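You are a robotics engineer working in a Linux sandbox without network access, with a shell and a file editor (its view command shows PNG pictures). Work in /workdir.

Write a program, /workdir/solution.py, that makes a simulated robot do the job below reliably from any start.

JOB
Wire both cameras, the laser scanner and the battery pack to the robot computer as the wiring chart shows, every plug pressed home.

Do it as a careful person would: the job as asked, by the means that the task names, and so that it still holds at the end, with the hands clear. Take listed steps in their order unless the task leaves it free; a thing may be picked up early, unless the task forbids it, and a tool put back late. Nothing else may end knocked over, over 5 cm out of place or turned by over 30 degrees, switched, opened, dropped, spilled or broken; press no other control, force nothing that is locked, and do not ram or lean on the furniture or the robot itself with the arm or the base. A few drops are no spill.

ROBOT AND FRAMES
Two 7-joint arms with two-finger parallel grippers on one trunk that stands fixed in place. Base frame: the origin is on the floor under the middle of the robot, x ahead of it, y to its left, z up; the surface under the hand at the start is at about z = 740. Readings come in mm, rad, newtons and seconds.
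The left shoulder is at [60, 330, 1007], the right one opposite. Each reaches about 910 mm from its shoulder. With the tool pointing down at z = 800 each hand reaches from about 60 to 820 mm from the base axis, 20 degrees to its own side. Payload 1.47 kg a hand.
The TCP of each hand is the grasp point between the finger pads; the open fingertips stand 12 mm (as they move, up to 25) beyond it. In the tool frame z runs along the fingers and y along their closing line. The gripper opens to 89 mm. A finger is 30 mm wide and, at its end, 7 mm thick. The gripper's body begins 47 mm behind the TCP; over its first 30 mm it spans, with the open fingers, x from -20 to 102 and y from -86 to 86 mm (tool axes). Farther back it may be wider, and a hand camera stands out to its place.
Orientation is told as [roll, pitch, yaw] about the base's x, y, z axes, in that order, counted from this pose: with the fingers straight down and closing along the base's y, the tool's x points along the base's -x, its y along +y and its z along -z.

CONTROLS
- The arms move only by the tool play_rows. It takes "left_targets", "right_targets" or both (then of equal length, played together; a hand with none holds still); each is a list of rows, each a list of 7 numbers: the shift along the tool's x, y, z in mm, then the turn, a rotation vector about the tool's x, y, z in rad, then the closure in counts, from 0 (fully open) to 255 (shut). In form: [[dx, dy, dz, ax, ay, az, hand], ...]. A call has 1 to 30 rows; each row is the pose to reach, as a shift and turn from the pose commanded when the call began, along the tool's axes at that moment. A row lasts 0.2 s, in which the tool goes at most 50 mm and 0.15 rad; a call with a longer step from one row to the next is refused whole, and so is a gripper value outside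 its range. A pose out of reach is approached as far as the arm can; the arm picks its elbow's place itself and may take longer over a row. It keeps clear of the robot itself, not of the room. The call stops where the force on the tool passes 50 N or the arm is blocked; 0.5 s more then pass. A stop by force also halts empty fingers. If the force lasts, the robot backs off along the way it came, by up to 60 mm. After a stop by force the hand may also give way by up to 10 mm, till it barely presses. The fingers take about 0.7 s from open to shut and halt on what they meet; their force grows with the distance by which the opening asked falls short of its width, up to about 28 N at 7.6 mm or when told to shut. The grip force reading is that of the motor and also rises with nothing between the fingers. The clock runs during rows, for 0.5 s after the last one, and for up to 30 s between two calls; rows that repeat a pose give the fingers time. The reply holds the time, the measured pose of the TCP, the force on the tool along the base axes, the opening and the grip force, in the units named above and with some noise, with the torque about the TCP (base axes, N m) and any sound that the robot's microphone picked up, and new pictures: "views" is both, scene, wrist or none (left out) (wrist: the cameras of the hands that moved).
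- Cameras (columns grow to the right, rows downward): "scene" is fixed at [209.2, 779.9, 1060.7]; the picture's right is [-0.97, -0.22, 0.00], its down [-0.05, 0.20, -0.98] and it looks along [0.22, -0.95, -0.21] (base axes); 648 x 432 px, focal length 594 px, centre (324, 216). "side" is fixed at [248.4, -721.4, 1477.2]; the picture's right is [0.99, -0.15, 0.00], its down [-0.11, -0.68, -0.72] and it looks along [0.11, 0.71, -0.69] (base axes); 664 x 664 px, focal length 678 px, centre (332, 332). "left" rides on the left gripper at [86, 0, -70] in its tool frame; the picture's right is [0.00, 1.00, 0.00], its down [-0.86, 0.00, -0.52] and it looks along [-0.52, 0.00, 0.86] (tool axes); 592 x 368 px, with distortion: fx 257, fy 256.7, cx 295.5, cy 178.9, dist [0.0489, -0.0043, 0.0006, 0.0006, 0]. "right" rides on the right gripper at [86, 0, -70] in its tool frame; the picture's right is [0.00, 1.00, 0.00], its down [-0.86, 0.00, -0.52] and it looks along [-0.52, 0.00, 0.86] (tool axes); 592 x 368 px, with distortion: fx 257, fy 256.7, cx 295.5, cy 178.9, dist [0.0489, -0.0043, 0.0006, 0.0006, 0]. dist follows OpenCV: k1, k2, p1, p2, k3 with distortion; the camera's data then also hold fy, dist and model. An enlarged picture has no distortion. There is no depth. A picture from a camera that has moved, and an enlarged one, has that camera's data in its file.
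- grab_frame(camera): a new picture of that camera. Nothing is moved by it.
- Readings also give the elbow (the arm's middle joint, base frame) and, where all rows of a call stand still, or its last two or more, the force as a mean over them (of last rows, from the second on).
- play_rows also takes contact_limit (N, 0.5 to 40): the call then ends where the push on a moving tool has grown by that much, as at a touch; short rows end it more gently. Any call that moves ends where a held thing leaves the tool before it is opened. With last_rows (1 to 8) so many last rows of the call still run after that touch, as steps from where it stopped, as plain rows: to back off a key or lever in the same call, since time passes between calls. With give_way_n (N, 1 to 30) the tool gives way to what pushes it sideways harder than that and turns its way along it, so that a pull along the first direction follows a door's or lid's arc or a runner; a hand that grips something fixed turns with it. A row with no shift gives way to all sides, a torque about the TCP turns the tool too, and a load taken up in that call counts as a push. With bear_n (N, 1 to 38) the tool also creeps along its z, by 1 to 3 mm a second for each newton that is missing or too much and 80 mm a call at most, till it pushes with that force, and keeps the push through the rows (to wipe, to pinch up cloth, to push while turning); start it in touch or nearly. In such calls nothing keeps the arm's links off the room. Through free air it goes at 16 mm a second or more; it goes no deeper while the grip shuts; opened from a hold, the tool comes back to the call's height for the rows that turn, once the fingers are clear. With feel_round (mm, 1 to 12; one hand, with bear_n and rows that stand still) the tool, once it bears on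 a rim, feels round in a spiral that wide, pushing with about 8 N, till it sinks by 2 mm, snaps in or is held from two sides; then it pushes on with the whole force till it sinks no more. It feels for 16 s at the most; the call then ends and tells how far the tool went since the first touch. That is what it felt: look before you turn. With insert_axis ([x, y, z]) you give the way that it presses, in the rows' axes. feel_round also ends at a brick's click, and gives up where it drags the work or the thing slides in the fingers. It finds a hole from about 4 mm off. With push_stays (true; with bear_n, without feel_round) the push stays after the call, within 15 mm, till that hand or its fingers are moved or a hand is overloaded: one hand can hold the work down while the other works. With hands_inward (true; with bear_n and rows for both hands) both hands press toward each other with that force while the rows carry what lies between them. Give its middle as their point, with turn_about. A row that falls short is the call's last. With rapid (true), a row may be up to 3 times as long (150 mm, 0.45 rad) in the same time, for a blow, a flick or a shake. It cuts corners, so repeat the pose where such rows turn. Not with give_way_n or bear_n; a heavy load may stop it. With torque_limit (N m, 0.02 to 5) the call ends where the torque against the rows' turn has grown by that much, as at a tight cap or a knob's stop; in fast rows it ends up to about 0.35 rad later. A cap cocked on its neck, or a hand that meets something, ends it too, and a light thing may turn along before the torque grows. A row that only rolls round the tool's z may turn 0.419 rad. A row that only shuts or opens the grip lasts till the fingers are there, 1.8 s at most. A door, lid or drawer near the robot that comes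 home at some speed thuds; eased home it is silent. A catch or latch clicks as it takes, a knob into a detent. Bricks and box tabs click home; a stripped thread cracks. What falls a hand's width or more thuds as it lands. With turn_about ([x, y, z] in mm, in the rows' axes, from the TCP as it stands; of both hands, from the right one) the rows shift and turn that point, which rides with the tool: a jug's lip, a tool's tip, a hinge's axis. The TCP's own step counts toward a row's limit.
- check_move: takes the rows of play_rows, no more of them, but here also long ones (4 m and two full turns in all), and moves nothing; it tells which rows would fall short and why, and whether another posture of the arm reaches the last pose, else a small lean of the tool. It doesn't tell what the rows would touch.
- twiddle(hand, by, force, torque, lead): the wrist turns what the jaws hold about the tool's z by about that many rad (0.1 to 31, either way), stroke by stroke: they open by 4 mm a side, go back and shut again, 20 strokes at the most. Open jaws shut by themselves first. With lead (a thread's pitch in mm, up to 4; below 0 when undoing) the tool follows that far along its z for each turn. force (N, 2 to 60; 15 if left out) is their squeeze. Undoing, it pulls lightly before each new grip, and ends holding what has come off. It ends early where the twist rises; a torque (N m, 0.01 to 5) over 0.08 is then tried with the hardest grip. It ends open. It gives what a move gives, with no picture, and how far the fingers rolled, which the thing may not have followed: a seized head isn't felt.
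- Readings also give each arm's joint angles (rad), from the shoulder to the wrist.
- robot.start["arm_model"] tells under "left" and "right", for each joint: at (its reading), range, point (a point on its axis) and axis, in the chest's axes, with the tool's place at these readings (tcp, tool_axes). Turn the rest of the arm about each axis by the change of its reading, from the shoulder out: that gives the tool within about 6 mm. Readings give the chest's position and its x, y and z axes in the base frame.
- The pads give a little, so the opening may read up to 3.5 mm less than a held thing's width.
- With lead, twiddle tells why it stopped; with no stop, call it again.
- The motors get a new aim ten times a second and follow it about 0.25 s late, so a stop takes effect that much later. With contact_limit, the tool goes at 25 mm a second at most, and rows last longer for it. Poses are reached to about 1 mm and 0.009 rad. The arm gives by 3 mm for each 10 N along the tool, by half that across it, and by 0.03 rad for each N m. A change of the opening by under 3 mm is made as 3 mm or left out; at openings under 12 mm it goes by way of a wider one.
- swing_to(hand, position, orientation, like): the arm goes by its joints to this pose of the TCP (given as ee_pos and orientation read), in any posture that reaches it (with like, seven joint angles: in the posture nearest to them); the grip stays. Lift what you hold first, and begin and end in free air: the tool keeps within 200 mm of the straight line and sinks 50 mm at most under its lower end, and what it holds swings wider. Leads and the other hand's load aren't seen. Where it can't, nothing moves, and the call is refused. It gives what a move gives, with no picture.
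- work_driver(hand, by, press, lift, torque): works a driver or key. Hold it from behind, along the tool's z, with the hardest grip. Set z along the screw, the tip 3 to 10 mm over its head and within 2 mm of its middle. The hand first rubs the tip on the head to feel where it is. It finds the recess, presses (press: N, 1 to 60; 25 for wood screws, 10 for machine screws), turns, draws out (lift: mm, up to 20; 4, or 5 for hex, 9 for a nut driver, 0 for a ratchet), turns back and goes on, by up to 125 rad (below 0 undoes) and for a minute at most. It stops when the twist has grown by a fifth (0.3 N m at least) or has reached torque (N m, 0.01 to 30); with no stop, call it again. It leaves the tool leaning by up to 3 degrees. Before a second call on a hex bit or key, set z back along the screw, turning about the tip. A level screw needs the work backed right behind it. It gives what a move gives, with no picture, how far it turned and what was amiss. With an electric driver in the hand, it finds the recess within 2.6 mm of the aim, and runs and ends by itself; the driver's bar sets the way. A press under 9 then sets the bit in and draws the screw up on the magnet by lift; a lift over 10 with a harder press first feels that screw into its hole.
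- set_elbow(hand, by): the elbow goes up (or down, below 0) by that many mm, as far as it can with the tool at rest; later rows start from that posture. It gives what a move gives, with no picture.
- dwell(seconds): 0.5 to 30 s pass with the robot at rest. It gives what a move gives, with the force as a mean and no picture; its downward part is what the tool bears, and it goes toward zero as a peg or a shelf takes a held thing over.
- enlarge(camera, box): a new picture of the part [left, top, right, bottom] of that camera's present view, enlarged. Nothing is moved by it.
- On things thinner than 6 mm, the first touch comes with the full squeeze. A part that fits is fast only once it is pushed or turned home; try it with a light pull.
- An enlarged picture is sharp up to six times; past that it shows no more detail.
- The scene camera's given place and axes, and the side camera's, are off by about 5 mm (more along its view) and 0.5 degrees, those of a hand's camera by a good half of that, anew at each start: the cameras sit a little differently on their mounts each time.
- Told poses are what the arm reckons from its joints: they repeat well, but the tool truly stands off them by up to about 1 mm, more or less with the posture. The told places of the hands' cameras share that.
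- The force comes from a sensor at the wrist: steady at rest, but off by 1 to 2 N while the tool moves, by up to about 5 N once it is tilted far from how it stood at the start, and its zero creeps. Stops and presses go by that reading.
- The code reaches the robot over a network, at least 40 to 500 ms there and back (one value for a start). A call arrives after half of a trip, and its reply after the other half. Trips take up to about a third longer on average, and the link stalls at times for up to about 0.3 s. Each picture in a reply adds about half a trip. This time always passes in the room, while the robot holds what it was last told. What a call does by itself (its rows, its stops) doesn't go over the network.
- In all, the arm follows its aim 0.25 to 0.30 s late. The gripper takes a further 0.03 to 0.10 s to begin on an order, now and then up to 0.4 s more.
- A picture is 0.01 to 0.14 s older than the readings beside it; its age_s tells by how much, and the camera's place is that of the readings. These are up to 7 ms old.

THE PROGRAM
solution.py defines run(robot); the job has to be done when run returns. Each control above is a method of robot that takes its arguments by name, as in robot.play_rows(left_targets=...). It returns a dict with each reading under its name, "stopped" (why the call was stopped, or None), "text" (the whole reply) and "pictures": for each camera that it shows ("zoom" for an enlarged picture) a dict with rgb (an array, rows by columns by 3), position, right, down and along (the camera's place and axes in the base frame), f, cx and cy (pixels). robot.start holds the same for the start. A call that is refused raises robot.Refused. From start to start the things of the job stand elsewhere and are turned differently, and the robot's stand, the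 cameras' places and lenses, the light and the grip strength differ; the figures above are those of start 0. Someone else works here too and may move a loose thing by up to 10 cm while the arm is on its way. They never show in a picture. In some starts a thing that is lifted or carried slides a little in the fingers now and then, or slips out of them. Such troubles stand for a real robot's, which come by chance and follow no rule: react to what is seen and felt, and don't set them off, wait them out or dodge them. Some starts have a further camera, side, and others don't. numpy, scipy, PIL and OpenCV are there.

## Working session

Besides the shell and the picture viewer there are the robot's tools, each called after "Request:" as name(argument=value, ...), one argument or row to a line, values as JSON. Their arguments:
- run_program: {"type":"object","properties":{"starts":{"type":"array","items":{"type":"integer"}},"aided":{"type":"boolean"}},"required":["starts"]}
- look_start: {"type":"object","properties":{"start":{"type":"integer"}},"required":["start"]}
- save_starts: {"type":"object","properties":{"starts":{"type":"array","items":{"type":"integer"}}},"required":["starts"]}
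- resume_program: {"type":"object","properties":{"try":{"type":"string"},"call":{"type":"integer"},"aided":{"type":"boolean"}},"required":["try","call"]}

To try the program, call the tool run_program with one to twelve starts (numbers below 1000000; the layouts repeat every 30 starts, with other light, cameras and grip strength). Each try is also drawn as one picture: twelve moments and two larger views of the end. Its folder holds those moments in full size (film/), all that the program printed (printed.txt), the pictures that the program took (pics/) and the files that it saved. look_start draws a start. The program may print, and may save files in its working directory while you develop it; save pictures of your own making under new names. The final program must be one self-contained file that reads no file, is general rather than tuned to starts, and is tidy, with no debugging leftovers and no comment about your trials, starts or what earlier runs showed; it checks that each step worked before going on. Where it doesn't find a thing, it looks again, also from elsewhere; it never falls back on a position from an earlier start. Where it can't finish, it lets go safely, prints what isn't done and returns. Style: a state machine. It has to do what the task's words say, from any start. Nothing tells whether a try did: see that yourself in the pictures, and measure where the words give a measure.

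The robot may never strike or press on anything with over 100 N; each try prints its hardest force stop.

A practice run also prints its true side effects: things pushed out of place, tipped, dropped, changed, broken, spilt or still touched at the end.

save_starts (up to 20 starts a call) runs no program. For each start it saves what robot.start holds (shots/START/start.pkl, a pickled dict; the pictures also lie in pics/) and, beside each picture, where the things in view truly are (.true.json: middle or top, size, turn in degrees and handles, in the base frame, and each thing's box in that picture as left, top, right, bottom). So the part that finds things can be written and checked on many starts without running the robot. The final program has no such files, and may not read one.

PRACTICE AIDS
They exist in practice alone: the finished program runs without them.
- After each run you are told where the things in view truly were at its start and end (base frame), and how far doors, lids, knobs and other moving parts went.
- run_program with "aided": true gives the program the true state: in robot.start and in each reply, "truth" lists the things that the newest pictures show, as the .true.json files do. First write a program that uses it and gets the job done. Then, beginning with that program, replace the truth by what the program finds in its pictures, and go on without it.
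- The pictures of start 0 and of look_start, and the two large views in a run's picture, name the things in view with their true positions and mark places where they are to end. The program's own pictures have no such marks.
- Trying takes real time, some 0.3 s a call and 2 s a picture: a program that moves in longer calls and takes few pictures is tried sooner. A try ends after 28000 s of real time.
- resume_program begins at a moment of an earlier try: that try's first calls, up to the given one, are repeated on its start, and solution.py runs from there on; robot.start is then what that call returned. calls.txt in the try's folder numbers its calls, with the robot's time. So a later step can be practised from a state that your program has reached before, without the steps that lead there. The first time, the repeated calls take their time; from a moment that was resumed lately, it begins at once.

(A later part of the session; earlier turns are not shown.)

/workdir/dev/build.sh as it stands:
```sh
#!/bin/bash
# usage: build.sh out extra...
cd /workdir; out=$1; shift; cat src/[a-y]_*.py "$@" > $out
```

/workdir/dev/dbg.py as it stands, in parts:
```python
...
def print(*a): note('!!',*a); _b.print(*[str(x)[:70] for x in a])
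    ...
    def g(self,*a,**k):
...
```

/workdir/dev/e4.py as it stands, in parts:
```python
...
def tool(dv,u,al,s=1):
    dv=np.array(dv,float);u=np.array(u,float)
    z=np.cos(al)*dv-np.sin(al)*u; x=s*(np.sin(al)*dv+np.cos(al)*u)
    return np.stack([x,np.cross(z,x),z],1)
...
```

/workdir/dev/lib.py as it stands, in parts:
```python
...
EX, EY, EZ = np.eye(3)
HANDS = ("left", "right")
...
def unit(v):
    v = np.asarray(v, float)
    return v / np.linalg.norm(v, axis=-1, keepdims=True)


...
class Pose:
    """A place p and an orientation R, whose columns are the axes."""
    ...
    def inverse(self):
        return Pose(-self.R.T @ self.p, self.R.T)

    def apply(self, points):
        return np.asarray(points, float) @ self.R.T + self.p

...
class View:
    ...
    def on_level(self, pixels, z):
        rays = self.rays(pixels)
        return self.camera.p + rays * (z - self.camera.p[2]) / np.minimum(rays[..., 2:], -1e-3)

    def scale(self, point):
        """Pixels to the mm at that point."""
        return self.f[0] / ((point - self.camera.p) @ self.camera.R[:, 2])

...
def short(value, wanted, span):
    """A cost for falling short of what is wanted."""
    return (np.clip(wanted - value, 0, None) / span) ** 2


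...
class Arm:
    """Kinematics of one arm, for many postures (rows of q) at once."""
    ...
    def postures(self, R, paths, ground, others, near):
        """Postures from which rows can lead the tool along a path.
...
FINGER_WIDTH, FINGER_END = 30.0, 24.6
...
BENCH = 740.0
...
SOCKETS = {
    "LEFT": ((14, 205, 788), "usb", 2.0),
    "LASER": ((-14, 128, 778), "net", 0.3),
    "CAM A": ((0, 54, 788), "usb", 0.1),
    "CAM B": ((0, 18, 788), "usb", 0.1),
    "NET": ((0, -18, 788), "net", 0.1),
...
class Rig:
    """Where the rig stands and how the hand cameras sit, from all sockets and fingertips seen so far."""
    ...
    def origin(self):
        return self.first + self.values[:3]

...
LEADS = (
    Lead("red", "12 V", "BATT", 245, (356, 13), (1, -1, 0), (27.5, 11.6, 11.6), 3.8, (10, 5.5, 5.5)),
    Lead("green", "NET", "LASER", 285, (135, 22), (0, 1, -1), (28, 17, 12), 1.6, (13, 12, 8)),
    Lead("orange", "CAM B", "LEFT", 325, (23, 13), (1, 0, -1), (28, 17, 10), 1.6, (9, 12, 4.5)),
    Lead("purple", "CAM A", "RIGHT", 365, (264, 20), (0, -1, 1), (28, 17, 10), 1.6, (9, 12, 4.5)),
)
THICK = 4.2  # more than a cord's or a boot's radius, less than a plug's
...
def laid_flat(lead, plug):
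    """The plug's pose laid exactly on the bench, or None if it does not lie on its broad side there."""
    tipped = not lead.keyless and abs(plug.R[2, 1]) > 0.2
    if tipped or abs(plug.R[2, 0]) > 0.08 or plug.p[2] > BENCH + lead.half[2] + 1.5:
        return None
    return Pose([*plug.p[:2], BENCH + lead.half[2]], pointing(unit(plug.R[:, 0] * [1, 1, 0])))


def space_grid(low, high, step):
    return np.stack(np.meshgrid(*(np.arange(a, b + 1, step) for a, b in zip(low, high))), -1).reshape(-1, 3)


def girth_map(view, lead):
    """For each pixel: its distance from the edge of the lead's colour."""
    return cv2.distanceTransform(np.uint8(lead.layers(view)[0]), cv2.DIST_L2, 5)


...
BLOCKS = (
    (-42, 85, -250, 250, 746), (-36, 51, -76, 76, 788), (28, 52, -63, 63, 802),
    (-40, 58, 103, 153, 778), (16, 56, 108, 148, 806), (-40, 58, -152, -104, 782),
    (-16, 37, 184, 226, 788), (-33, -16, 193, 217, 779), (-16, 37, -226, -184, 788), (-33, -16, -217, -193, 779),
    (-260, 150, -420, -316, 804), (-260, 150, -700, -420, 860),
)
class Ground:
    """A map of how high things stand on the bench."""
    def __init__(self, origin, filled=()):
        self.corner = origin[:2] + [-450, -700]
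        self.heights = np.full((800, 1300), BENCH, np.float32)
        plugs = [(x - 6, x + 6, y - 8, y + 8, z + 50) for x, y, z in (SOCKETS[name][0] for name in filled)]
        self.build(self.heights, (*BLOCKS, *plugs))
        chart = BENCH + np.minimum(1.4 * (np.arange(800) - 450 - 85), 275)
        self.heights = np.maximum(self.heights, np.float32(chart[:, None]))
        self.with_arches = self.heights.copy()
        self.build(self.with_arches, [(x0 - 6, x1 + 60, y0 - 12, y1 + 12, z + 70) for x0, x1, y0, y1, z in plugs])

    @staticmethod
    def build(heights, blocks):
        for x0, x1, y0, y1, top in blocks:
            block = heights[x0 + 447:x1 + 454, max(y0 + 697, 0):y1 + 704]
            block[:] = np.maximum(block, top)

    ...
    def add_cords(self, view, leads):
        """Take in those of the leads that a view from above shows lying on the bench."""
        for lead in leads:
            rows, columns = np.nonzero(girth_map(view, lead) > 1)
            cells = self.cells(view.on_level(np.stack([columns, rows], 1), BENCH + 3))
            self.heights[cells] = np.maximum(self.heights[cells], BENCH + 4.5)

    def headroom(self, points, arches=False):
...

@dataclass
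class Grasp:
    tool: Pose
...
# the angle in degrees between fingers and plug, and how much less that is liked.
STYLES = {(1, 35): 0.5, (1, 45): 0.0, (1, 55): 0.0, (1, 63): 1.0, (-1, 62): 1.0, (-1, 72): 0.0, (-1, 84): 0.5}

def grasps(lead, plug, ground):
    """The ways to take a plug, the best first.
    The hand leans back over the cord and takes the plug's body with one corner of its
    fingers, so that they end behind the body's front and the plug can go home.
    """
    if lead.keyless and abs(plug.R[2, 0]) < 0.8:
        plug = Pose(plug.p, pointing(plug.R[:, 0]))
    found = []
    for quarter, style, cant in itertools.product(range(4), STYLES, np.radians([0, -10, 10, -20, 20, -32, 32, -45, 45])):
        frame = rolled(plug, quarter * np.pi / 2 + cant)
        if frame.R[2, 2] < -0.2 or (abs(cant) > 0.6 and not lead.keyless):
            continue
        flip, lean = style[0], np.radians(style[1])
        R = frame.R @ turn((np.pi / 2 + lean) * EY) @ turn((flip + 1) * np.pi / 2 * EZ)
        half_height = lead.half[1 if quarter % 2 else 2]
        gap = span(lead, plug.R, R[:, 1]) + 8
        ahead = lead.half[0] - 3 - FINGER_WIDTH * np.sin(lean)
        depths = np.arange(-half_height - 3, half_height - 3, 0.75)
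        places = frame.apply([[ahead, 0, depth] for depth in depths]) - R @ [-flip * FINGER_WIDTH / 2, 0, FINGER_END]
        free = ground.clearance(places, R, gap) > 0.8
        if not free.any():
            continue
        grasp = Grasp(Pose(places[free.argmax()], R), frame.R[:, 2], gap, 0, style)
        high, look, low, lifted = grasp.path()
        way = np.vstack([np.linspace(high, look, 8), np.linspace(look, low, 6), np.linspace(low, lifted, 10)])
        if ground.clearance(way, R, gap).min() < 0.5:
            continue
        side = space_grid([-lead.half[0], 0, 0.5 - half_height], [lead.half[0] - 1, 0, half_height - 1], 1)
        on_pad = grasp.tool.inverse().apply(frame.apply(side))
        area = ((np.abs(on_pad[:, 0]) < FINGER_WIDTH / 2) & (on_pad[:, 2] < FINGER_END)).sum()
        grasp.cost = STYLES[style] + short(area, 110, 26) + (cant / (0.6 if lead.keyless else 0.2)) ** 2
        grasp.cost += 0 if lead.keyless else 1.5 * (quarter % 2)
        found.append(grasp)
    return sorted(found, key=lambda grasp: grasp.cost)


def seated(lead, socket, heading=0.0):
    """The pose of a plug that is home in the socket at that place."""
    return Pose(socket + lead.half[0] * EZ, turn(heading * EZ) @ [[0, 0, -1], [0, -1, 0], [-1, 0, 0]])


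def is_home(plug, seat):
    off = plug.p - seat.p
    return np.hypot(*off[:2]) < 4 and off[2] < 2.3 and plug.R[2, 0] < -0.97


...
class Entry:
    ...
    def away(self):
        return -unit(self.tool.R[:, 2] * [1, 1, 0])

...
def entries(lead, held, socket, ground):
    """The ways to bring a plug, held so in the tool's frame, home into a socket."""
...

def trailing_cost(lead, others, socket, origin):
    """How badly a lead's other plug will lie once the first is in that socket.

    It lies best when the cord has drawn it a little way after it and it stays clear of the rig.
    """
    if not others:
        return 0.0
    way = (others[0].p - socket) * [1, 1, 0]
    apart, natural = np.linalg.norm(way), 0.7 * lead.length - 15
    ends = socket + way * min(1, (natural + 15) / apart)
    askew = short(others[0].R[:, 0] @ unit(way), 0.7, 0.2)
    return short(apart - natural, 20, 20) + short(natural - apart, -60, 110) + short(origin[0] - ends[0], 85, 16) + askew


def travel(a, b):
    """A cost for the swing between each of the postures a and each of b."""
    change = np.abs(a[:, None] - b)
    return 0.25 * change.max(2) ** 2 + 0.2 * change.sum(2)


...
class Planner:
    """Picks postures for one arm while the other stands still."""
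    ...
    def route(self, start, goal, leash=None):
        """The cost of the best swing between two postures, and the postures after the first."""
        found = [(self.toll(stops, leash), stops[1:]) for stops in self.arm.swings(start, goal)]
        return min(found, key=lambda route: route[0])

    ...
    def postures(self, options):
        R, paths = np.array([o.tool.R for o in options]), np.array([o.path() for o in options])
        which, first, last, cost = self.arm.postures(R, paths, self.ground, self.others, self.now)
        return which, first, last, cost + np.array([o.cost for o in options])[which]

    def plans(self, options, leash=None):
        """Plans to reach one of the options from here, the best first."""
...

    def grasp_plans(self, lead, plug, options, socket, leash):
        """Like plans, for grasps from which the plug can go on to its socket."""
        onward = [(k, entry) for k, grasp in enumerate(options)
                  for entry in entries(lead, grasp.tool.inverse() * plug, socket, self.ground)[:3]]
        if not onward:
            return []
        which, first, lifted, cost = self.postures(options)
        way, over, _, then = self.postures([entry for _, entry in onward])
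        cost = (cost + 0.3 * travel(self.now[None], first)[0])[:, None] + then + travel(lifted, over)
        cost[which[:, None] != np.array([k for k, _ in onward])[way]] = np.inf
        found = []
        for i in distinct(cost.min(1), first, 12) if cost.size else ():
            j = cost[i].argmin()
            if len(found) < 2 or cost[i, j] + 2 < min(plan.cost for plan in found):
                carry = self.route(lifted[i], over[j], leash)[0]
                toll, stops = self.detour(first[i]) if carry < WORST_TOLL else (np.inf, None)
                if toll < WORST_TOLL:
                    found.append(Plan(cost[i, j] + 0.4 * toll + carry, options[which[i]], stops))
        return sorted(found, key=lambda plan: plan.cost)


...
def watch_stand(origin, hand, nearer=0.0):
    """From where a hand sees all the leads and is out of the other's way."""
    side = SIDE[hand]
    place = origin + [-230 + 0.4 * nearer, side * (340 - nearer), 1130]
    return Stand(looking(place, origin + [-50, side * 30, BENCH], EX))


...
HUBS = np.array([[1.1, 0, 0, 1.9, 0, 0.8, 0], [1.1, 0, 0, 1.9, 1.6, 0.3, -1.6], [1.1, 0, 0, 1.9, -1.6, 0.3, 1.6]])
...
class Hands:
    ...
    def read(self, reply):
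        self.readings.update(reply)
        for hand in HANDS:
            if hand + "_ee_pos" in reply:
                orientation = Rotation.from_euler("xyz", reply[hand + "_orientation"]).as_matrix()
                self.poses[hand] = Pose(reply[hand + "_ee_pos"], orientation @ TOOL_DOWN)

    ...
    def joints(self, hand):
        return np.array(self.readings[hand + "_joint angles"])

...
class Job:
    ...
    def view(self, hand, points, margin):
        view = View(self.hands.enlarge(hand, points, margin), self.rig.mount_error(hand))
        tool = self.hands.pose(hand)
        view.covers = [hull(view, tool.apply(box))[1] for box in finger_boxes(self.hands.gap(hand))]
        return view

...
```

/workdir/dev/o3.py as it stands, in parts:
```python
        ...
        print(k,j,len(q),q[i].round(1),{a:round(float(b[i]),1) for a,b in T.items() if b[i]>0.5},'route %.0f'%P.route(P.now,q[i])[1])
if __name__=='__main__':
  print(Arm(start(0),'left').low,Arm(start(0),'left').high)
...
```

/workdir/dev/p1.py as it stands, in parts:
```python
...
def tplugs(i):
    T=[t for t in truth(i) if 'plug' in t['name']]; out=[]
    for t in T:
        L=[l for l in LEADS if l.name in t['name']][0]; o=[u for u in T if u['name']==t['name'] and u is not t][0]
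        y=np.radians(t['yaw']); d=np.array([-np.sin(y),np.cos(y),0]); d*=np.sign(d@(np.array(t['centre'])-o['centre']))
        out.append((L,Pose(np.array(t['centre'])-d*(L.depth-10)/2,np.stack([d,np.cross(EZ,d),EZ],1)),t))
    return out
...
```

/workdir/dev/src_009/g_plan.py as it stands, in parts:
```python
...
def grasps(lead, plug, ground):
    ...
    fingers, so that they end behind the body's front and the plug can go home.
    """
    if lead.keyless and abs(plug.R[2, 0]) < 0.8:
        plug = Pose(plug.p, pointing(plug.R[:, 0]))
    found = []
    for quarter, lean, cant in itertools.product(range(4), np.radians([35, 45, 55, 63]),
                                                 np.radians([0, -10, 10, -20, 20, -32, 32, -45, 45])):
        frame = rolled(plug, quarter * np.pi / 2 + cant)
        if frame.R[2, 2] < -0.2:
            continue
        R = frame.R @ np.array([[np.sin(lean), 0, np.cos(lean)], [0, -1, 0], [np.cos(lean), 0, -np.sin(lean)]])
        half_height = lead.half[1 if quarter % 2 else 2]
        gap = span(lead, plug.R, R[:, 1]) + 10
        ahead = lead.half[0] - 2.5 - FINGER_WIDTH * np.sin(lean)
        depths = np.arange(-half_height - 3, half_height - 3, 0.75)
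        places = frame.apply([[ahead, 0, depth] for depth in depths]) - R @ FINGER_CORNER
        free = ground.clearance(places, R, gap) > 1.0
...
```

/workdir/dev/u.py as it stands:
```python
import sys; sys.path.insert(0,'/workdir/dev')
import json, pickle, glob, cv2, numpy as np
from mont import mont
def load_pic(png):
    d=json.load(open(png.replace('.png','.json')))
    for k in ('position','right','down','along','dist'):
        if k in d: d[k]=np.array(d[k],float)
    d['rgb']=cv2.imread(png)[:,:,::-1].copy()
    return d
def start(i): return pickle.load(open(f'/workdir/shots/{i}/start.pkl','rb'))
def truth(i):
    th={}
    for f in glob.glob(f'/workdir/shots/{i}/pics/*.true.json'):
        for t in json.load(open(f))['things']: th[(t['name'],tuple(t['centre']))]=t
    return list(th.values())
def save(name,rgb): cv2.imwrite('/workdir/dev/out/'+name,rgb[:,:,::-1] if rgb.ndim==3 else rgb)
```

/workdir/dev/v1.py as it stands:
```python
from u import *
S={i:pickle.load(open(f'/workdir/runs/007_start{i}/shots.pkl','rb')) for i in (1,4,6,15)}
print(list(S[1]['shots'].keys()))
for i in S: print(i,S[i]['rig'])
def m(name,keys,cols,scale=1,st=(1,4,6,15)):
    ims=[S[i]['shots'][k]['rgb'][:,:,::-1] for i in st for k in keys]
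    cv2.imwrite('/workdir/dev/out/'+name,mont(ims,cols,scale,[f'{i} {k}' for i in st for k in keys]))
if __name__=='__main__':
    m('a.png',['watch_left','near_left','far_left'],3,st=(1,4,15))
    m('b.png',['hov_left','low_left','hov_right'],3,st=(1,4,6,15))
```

```bash
cd /workdir && cp -r src dev/src_012 && python - <<'EOF'
import re
p='src/g_plan.py'; s=open(p).read()
s=s.replace('''        plugs = [(x - 6, x + 6, y - 8, y + 8, z + 50) for x, y, z in (SOCKETS[name][0] for name in filled)]
        self.build(self.heights, (*BLOCKS, *plugs))
        chart = BENCH + np.minimum(1.4 * (np.arange(800) - 450 - 85), 275)
        self.heights = np.maximum(self.heights, np.float32(chart[:, None]))
        self.with_arches = self.heights.copy()
        self.build(self.with_arches, [(x0 - 6, x1 + 60, y0 - 12, y1 + 12, z + 70) for x0, x1, y0, y1, z in plugs])
''','''        seats = [SOCKETS[name][0] for name in filled]
        self.build(self.heights, BLOCKS)
        self.build(self.heights, [(x - 3, x + 3, y - 5, y + 5, z + 28) for x, y, z in seats])
        self.build(self.heights, [(x - 2, x + 2, y - 1, y + 1, z + 50) for x, y, z in seats])
        chart = BENCH + np.minimum(1.4 * (np.arange(800) - 450 - 85), 275)
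        self.heights = np.maximum(self.heights, np.float32(chart[:, None]))
        self.with_arches = self.heights.copy()
        self.build(self.with_arches, [(x - 12, x + 66, y - 20, y + 20, z + 120) for x, y, z in seats])
''')
s=s.replace('''        for lead in leads:
            rows, columns = np.nonzero(girth_map(view, lead) > 1)
            cells = self.cells(view.on_level(np.stack([columns, rows], 1), BENCH + 3))
            self.heights[cells] = np.maximum(self.heights[cells], BENCH + 4.5)
''','''        radius = THICK * abs(view.scale(view.on_level(view.size / 2, BENCH)))
        for lead in leads:
            girth = girth_map(view, lead)
            plugs = cv2.distanceTransform(np.uint8(girth < radius), cv2.DIST_L2, 5) < radius
            for part, height in ((girth > 1, 4.5), (plugs, 2 * lead.half[2])):
                cells = self.cells(view.on_level(np.argwhere(part)[:, ::-1], BENCH + 0.7 * height))
                self.heights[cells] = np.maximum(self.heights[cells], BENCH + height)
''')
s=s.replace("(-1, 72): 0.0, (-1, 84): 0.5}","(-1, 72): 0.0, (-1, 80): 0.7}")
old=s[s.index("        side = space_grid([-lead.half[0], 0, 0.5"):s.index("def seated(")]
new='''        grasp.cost = STYLES[style] + short(grip_radius(lead, grasp.tool.inverse() * frame, half_height), 4.3, 1.0)
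        grasp.cost += (cant / 0.6) ** 2 if lead.keyless else (cant / 0.25) ** 2 + 1.5 * (quarter % 2)
        found.append(grasp)
    return sorted(found, key=lambda grasp: grasp.cost)


def grip_radius(lead, held, half_height):
    """How far the pads' touch on a plug spreads from its middle; the farther, the less the plug can twist."""
    flat = np.array([lead.half[0] - 1, 0, half_height - lead.rounding])
    points = held.apply(space_grid(-flat, flat - 0.5, 1))
    touch = points[(np.abs(points[:, 0]) < FINGER_WIDTH / 2) & (points[:, 2] < FINGER_END - 2)]
    return np.linalg.norm(touch - touch.mean(0), axis=1).mean() if len(touch) else 0.0


'''
s=s.replace(old,new)
s=s.replace("if frame.R[2, 2] < -0.2 or (abs(cant) > 0.6 and not lead.keyless):","if frame.R[2, 2] < -0.2:")
old=s[s.index("def is_home("):s.index("@dataclass\nclass Entry")]
new='''def stands_in(lead, plug, socket):
    """Whether a plug's tip is in the socket at that place, home or not."""
    off = plug.apply(lead.nose) - socket
    return np.hypot(*off[:2]) < 4 and -lead.depth - 4 < off[2] < -1.5 and plug.R[2, 0] < -0.95


'''
s=s.replace(old,new)
old=s[s.index("def trailing_cost("):s.index("def travel(")]
new='''def ways_in(lead, plug, options, socket, ground):
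    """The best grasps of each style with which a plug can go into a socket, each with its entries."""
    found, counts = [], Counter()
    for grasp in options:
        if counts[grasp.style] < 2 and grasp.cost < options[0].cost + 12:
            onward = entries(lead, grasp.tool.inverse() * plug, socket, ground)[:3]
            counts[grasp.style] += bool(onward)
            found += [(grasp, onward)] * bool(onward)
    return found


def trailing_cost(lead, others, name, rig):
    """How badly a lead's other plug will lie once the first is in the named socket.

    It lies best when the cord has drawn it a little way after it, clear of the rig and not far from its own socket.
    """
    if not others:
        return 0.0
    socket, onward = rig.socket(name), rig.socket(lead.port if name == lead.device else lead.device)
    way = (others[0].p - socket) * [1, 1, 0]
    apart, natural = np.linalg.norm(way), 0.7 * lead.length - 15
    ends = socket + way * min(1, (natural + 15) / apart)
    cost = short(apart - natural, 20, 14) + short(natural - apart, -60, 110)
    cost += short(others[0].R[:, 0] @ unit(way), 0.7, 0.2) + short(rig.origin[0] - ends[0], 85, 16)
    return cost + short(-abs(ends[1] - onward[1]), -140, 70)


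'''
s=s.replace(old,new)
s=s.replace('''    def grasp_plans(self, lead, plug, options, socket, leash):
        """Like plans, for grasps from which the plug can go on to its socket."""
        onward = [(k, entry) for k, grasp in enumerate(options)
                  for entry in entries(lead, grasp.tool.inverse() * plug, socket, self.ground)[:3]]
        if not onward:
            return []
''','''    def grasp_plans(self, ways, leash):
        """Like plans, for grasps from which the plug can go on to its socket; ways are as from ways_in."""
        if not ways:
            return []
        options = [grasp for grasp, _ in ways]
        onward = [(k, entry) for k, way in enumerate(ways) for entry in way[1]]
''')
open(p,'w').write(s)
EOF
cat > dev/o1.py <<'EOF'
from p1 import *
import time
class FH:
    def __init__(s,st): s.arms={h:Arm(st,h) for h in HANDS}; s.q={h:np.array(st[h+'_joint angles']) for h in HANDS}; s.hubs={h:[s.q[h],*HUBS] for h in HANDS}
    def joints(s,h): return s.q[h]
def setup(i):
    b=[t for t in truth(i) if t['name']=='battery'][0]['centre']; o=np.array([b[0]+80,b[1]+352,0.]); H=FH(start(i)); G=Ground(o)
    for h in HANDS:
        p=Planner(H,h,G).plans([watch_stand(o,h)])
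        if not p: print(i,'no watch',h)
        else: H.q[h]=p[0].postures[-1]
    return o,H,G
if __name__=='__main__':
  for i in eval(sys.argv[1]):
    o,H,G=setup(i); t=time.time(); row=[]
    for L in LEADS:
        Ps=sorted([P for l,P,_ in tplugs(i) if l is L],key=lambda P:P.p[1]); row.append('|%s%.0f'%(L.name[0],Ps[0].p[0]-o[0]))
        for n,P in enumerate(Ps):
          op=None
          for s in (L.port,L.device):
            tc=trailing_cost(L,[Ps[1-n]],s,Rig(o))
            if tc>12: continue
            op=op or grasps(L,P,G); W=ways_in(L,P,op,o+SOCKETS[s][0],G)
            pl=[Planner(H,h,G).grasp_plans(W,(o,np.inf)) for h in HANDS]
            row.append('-+'[n]+s.replace(' ','')+'%.0f:'%tc+'/'.join('-' if not p else '%.0f%s'%(p[0].cost,'ab'[p[0].option.style[0]<0]) for p in pl))
    print(i,o[:2],*row,round(time.time()-t),flush=True)
EOF
cat > dev/o5.py <<'EOF'
from o3 import *
def case(run,s,k,o,home):
    _,H,G=setup(s); K=pickle.load(open(glob.glob(f'/workdir/runs/{run}_start{s}/k{k:03d}_*.pkl')[0],'rb'))
    L=[l for l in LEADS if l.name==K['lead'][1]][0]; P=Pose(*K['pose'][1:]); o=np.array([*o,0.]); G=Ground(o,home)
    P=laid_flat(L,P) or P
    sock=[n for n in (L.port,L.device) if n not in home][0]; an=[o+SOCKETS[n][0]+38*EZ for n in (L.port,L.device) if n in home][0]
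    op=grasps(L,P,G); W=ways_in(L,P,op,o+SOCKETS[sock][0],G)
    print(run,s,k,L.name,sock,P.p-o,P.R[:,0],'%.2f'%P.R[2,2],len(op),[(g.style,round(float(g.cost),1)) for g,_ in W])
    for h in HANDS:
        pl=Planner(H,h,G)
        print('    ',h,[(round(p.cost),p.option.style) for leash in ((an,0.8*L.length+30),(an,np.inf)) for p in pl.grasp_plans(W,leash)[:1]])
if __name__=='__main__':
  case('012',7,24,(625,22),['12 V','BATT','LASER'])
  case('012',1,38,(475,122),['12 V','LASER'])
  case('012',0,48,(475,-28),['12 V','BATT','LASER'])
  case('012',1,50,(475,122),['12 V','LASER','CAM B'])
  case('012',1,72,(475,122),['12 V','LASER','CAM B','LEFT','RIGHT'])
  case('012',4,60,(625,72),['NET','LASER','CAM B','RIGHT'])
EOF
./dev/build.sh dev/lib.py; cd dev; (python o5.py > out/o5.txt 2>&1 &); python o1.py '(0,1,2,3,4,5)' 2>&1 | tail -20; cat out/o5.txt
```

```text
['watch_left', 'near_left', 'far_left', 'fing_left', 'watch_right', 'near_right', 'far_right', 'fing_right', 'plug0_left', 'plug0_right', 'plug1_left', 'plug1_right', 'plug2_left', 'plug2_right', 'pre_left', 'prez_left', 'hov_left', 'other_left', 'low_left', 'dev0_left', 'dev1_left', 'top_left', 'pre_right', 'prez_right', 'hov_right', 'other_right', 'low_right', 'dev0_right', 'dev1_right', 'top_right']
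1 [475. 120.   0.]
4 [625.  70.   0.]
6 [525.  70.   0.]
15 [525. -80.   0.]
0 [475. -28.] |r-86 -12V2:12a/8b -BATT0:12a/10b +12V0:7b/7b |g-141 -NET0:5a/6b +NET7:6b/8b +LASER0:10b/6a |o-133 +LEFT9:17b/9b |p-216 -RIGHT2:18b/26a +CAMA0:9b/8a 13
1 [475. 122.] |r-78 -12V2:11a/7b -BATT3:10a/7b +12V6:9b/7b |g-126 -NET1:8a/6b +NET6:11a/5a +LASER1:22a/7a |o-203 -CAMB0:14b/7b +CAMB9:18a/8a +LEFT3:26a/21a |p-239 -RIGHT3:9b/11a +CAMA0:20a/8a 15
2 [475.  22.] |r-68 -12V2:10a/9b -BATT0:9a/10b +12V3:6b/6b |g-128 -NET0:6a/6b -LASER11:11b/6b +NET6:6b/5a +LASER0:14a/5a |o-121 -CAMB3:21a/10b +LEFT11:22a/11b |p-251 -RIGHT3:9b/14a +CAMA0:13a/8a 16
3 [475. -78.] |r-97 -12V1:9a/10b -BATT0:9a/11b +12V0:7b/8b |g-95 -NET0:5a/9b +LASER0:7b/6a |o-173 -CAMB7:22a/14a +LEFT6:15a/10b |p-207 -RIGHT2:16a/28a +CAMA0:7b/8a 13
4 [625.  72.] |r-75 -12V7:8b/7b -BATT7:7b/7b |g-92 -NET0:5a/6b +NET10:6b/6a +LASER2:9b/7a |o-189 -CAMB0:7b/7b +CAMB9:8b/7a +LEFT2:12a/24a |p-237 -CAMA12:10a/8b -RIGHT2:15b/8b +CAMA1:8b/8b 12
5 [625.  72.] |r-118 -12V4:7b/7b -BATT5:7b/7b |g-144 -NET0:5a/6b +NET4:7b/6a +LASER0:9b/8a |o-112 +LEFT11:10b/22b |p-234 -RIGHT2:11b/7b +CAMA0:8b/8a 11
['watch_left', 'near_left', 'far_left', 'fing_left', 'watch_right', 'near_right', 'far_right', 'fing_right', 'plug0_left', 'plug0_right', 'plug1_left', 'plug1_right', 'plug2_left', 'plug2_right', 'pre_left', 'prez_left', 'hov_left', 'other_left', 'low_left', 'dev0_left', 'dev1_left', 'top_left', 'pre_right', 'prez_right', 'hov_right', 'other_right', 'low_right', 'dev0_right', 'dev1_right', 'top_right']
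1 [475. 120.   0.]
4 [625.  70.   0.]
6 [525.  70.   0.]
15 [525. -80.   0.]
012 7 24 green NET [ -74.06 -113.76  754.1 ] [-0.43 -0.86 -0.29] 0.60 38 [((1, 63), 1.6), ((-1, 80), 2.1), ((-1, 62), 2.1), ((1, 63), 2.1), ((1, 55), 2.3), ((1, 45), 2.4), ((-1, 62), 2.5), ((1, 55), 4.1), ((1, 35), 4.1), ((1, 45), 5.0), ((-1, 72), 5.3), ((1, 35), 5.4)]
     left [(6, (1, 45)), (6, (1, 45))]
     right [(5, (1, 63)), (5, (1, 63))]
012 1 38 green NET [-95.97 -99.84 752.86] [-0.64 -0.73 -0.25] 0.89 47 [((-1, 72), 0.0), ((1, 55), 0.0), ((1, 45), 0.3), ((-1, 72), 0.5), ((1, 45), 0.6), ((-1, 80), 0.7), ((1, 35), 0.9), ((1, 63), 1.0), ((-1, 62), 1.0), ((-1, 80), 1.2), ((-1, 62), 2.1), ((1, 63), 2.2), ((1, 55), 2.3), ((1, 35), 3.7)]
     left [(5, (1, 45)), (5, (1, 45))]
     right [(3, (1, 55)), (3, (1, 55))]
012 0 48 green NET [-125.93  -94.44  751.21] [-0.67 -0.7  -0.23] -0.02 54 [((1, 35), 2.5), ((-1, 62), 3.0), ((1, 45), 3.4), ((-1, 62), 4.4)]
     left []
     right []
012 1 50 orange LEFT [-171.4  -174.38  746.71] [-0.93 -0.38  0.  ] 1.00 26 [((-1, 72), 0.3), ((-1, 80), 0.7), ((-1, 80), 1.2), ((1, 45), 2.9), ((1, 55), 3.5), ((1, 63), 4.2), ((-1, 72), 4.9), ((1, 45), 5.9), ((1, 55), 7.7), ((1, 63), 9.0)]
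     left [(32, (1, 45)), (32, (1, 45))]
     right [(38, (-1, 72)), (38, (-1, 72))]
012 1 72 purple CAM A [-128.2    67.36  745.  ] [-0.59  0.81  0.  ] 1.00 12 [((-1, 80), 0.7), ((-1, 72), 2.7), ((1, 55), 5.7), ((-1, 80), 7.0), ((1, 63), 7.1), ((1, 45), 9.4)]
     left [(23, (1, 45)), (23, (1, 45))]
     right [(7, (-1, 80)), (7, (-1, 80))]
012 4 60 purple CAM A [-75.14  82.81 754.66] [-0.67  0.49 -0.56] -0.73 51 [((-1, 72), 0.0), ((-1, 72), 0.5), ((1, 55), 0.7), ((-1, 80), 0.7), ((1, 45), 0.9), ((-1, 62), 1.1), ((1, 63), 1.1), ((1, 55), 1.2), ((1, 35), 1.2), ((-1, 80), 1.2), ((1, 45), 1.4), ((1, 35), 1.5), ((-1, 62), 1.6), ((1, 63), 1.6)]
     left [(4, (1, 55)), (4, (1, 55))]
     right [(3, (1, 55)), (3, (1, 55))]
```

```bash
cd /workdir/dev && sed -i 's/^print(.*//' v1.py && head -12 v1.py && cat > o6.py <<'EOF'
from o3 import *
run,s,k,o,home='012',0,48,(475,-28),['12 V','BATT','LASER']
_,H,G=setup(s); K=pickle.load(open(glob.glob(f'/workdir/runs/{run}_start{s}/k{k:03d}_*.pkl')[0],'rb'))
L=[l for l in LEADS if l.name==K['lead'][1]][0]; P=Pose(*K['pose'][1:]); o=np.array([*o,0.]); G=Ground(o,home)
op=grasps(L,P,G); W=ways_in(L,P,op,o+SOCKETS['NET'][0],G)
for g,E in W:
  print(g.style,g.cost,g.tool.R[:,2],[e.away() for e in E])
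  for h in HANDS:
    pl=Planner(H,h,G); a=pl.postures([g]); b=pl.postures(E); print('  ',h,len(a[3]) and a[3].min(),len(b[3]) and b[3].min(), len(a[3]) and len(b[3]) and (travel(a[2],b[1]).min(), pl.route(a[2][a[3].argmin()],b[1][b[3].argmin()],(o,np.inf))[0]))
EOF
python o6.py | tail -12
```

```text
from u import *
S={i:pickle.load(open(f'/workdir/runs/007_start{i}/shots.pkl','rb')) for i in (1,4,6,15)}

for i in S: print(i,S[i]['rig'])
def m(name,keys,cols,scale=1,st=(1,4,6,15)):
    ims=[S[i]['shots'][k]['rgb'][:,:,::-1] for i in st for k in keys]
    cv2.imwrite('/workdir/dev/out/'+name,mont(ims,cols,scale,[f'{i} {k}' for i in st for k in keys]))
if __name__=='__main__':
    m('a.png',['watch_left','near_left','far_left'],3,st=(1,4,15))
    m('b.png',['hov_left','low_left','hov_right'],3,st=(1,4,6,15))
(1, 35) 2.4873878716587337 [-0.38 -0.56 -0.74] [array([0.17, 0.98, 0.  ])]
   left 2.4873878716587337 2.757237653008159 (np.float64(2.175639794959368), np.float64(36.6301044110731))
   right 2.4876825267067755 4.942168894004791 (np.float64(2.140656958287871), np.float64(35.427014328653))
(-1, 62) 2.9873878716587337 [-0.05 -0.3  -0.95] [array([0.17, 0.98, 0.  ])]
   left 2.9873878716587337 5.529381903084163 (np.float64(1.8121253914577364), np.float64(35.53008389641979))
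   right 2.9873878716587337 0 0
(1, 45) 3.4495514866349346 [-0.53 -0.22 -0.82] [array([-0.34,  0.94,  0.  ])]
   left 3.4495514866349346 0.8658735423374605 (np.float64(1.8632989335727572), np.float64(39.595592237348605))
   right 3.4495514866349346 10.62213495859157 (np.float64(2.331387140130003), np.float64(40.78374871667154))
(-1, 62) 4.449551486634935 [-0.39  0.01 -0.92] [array([-0.34,  0.94,  0.  ])]
   left 4.449551486634935 0.9428313565310651 (np.float64(2.325928773071509), np.float64(35.867021209343605))
   right 4.449551486634935 0 0
```

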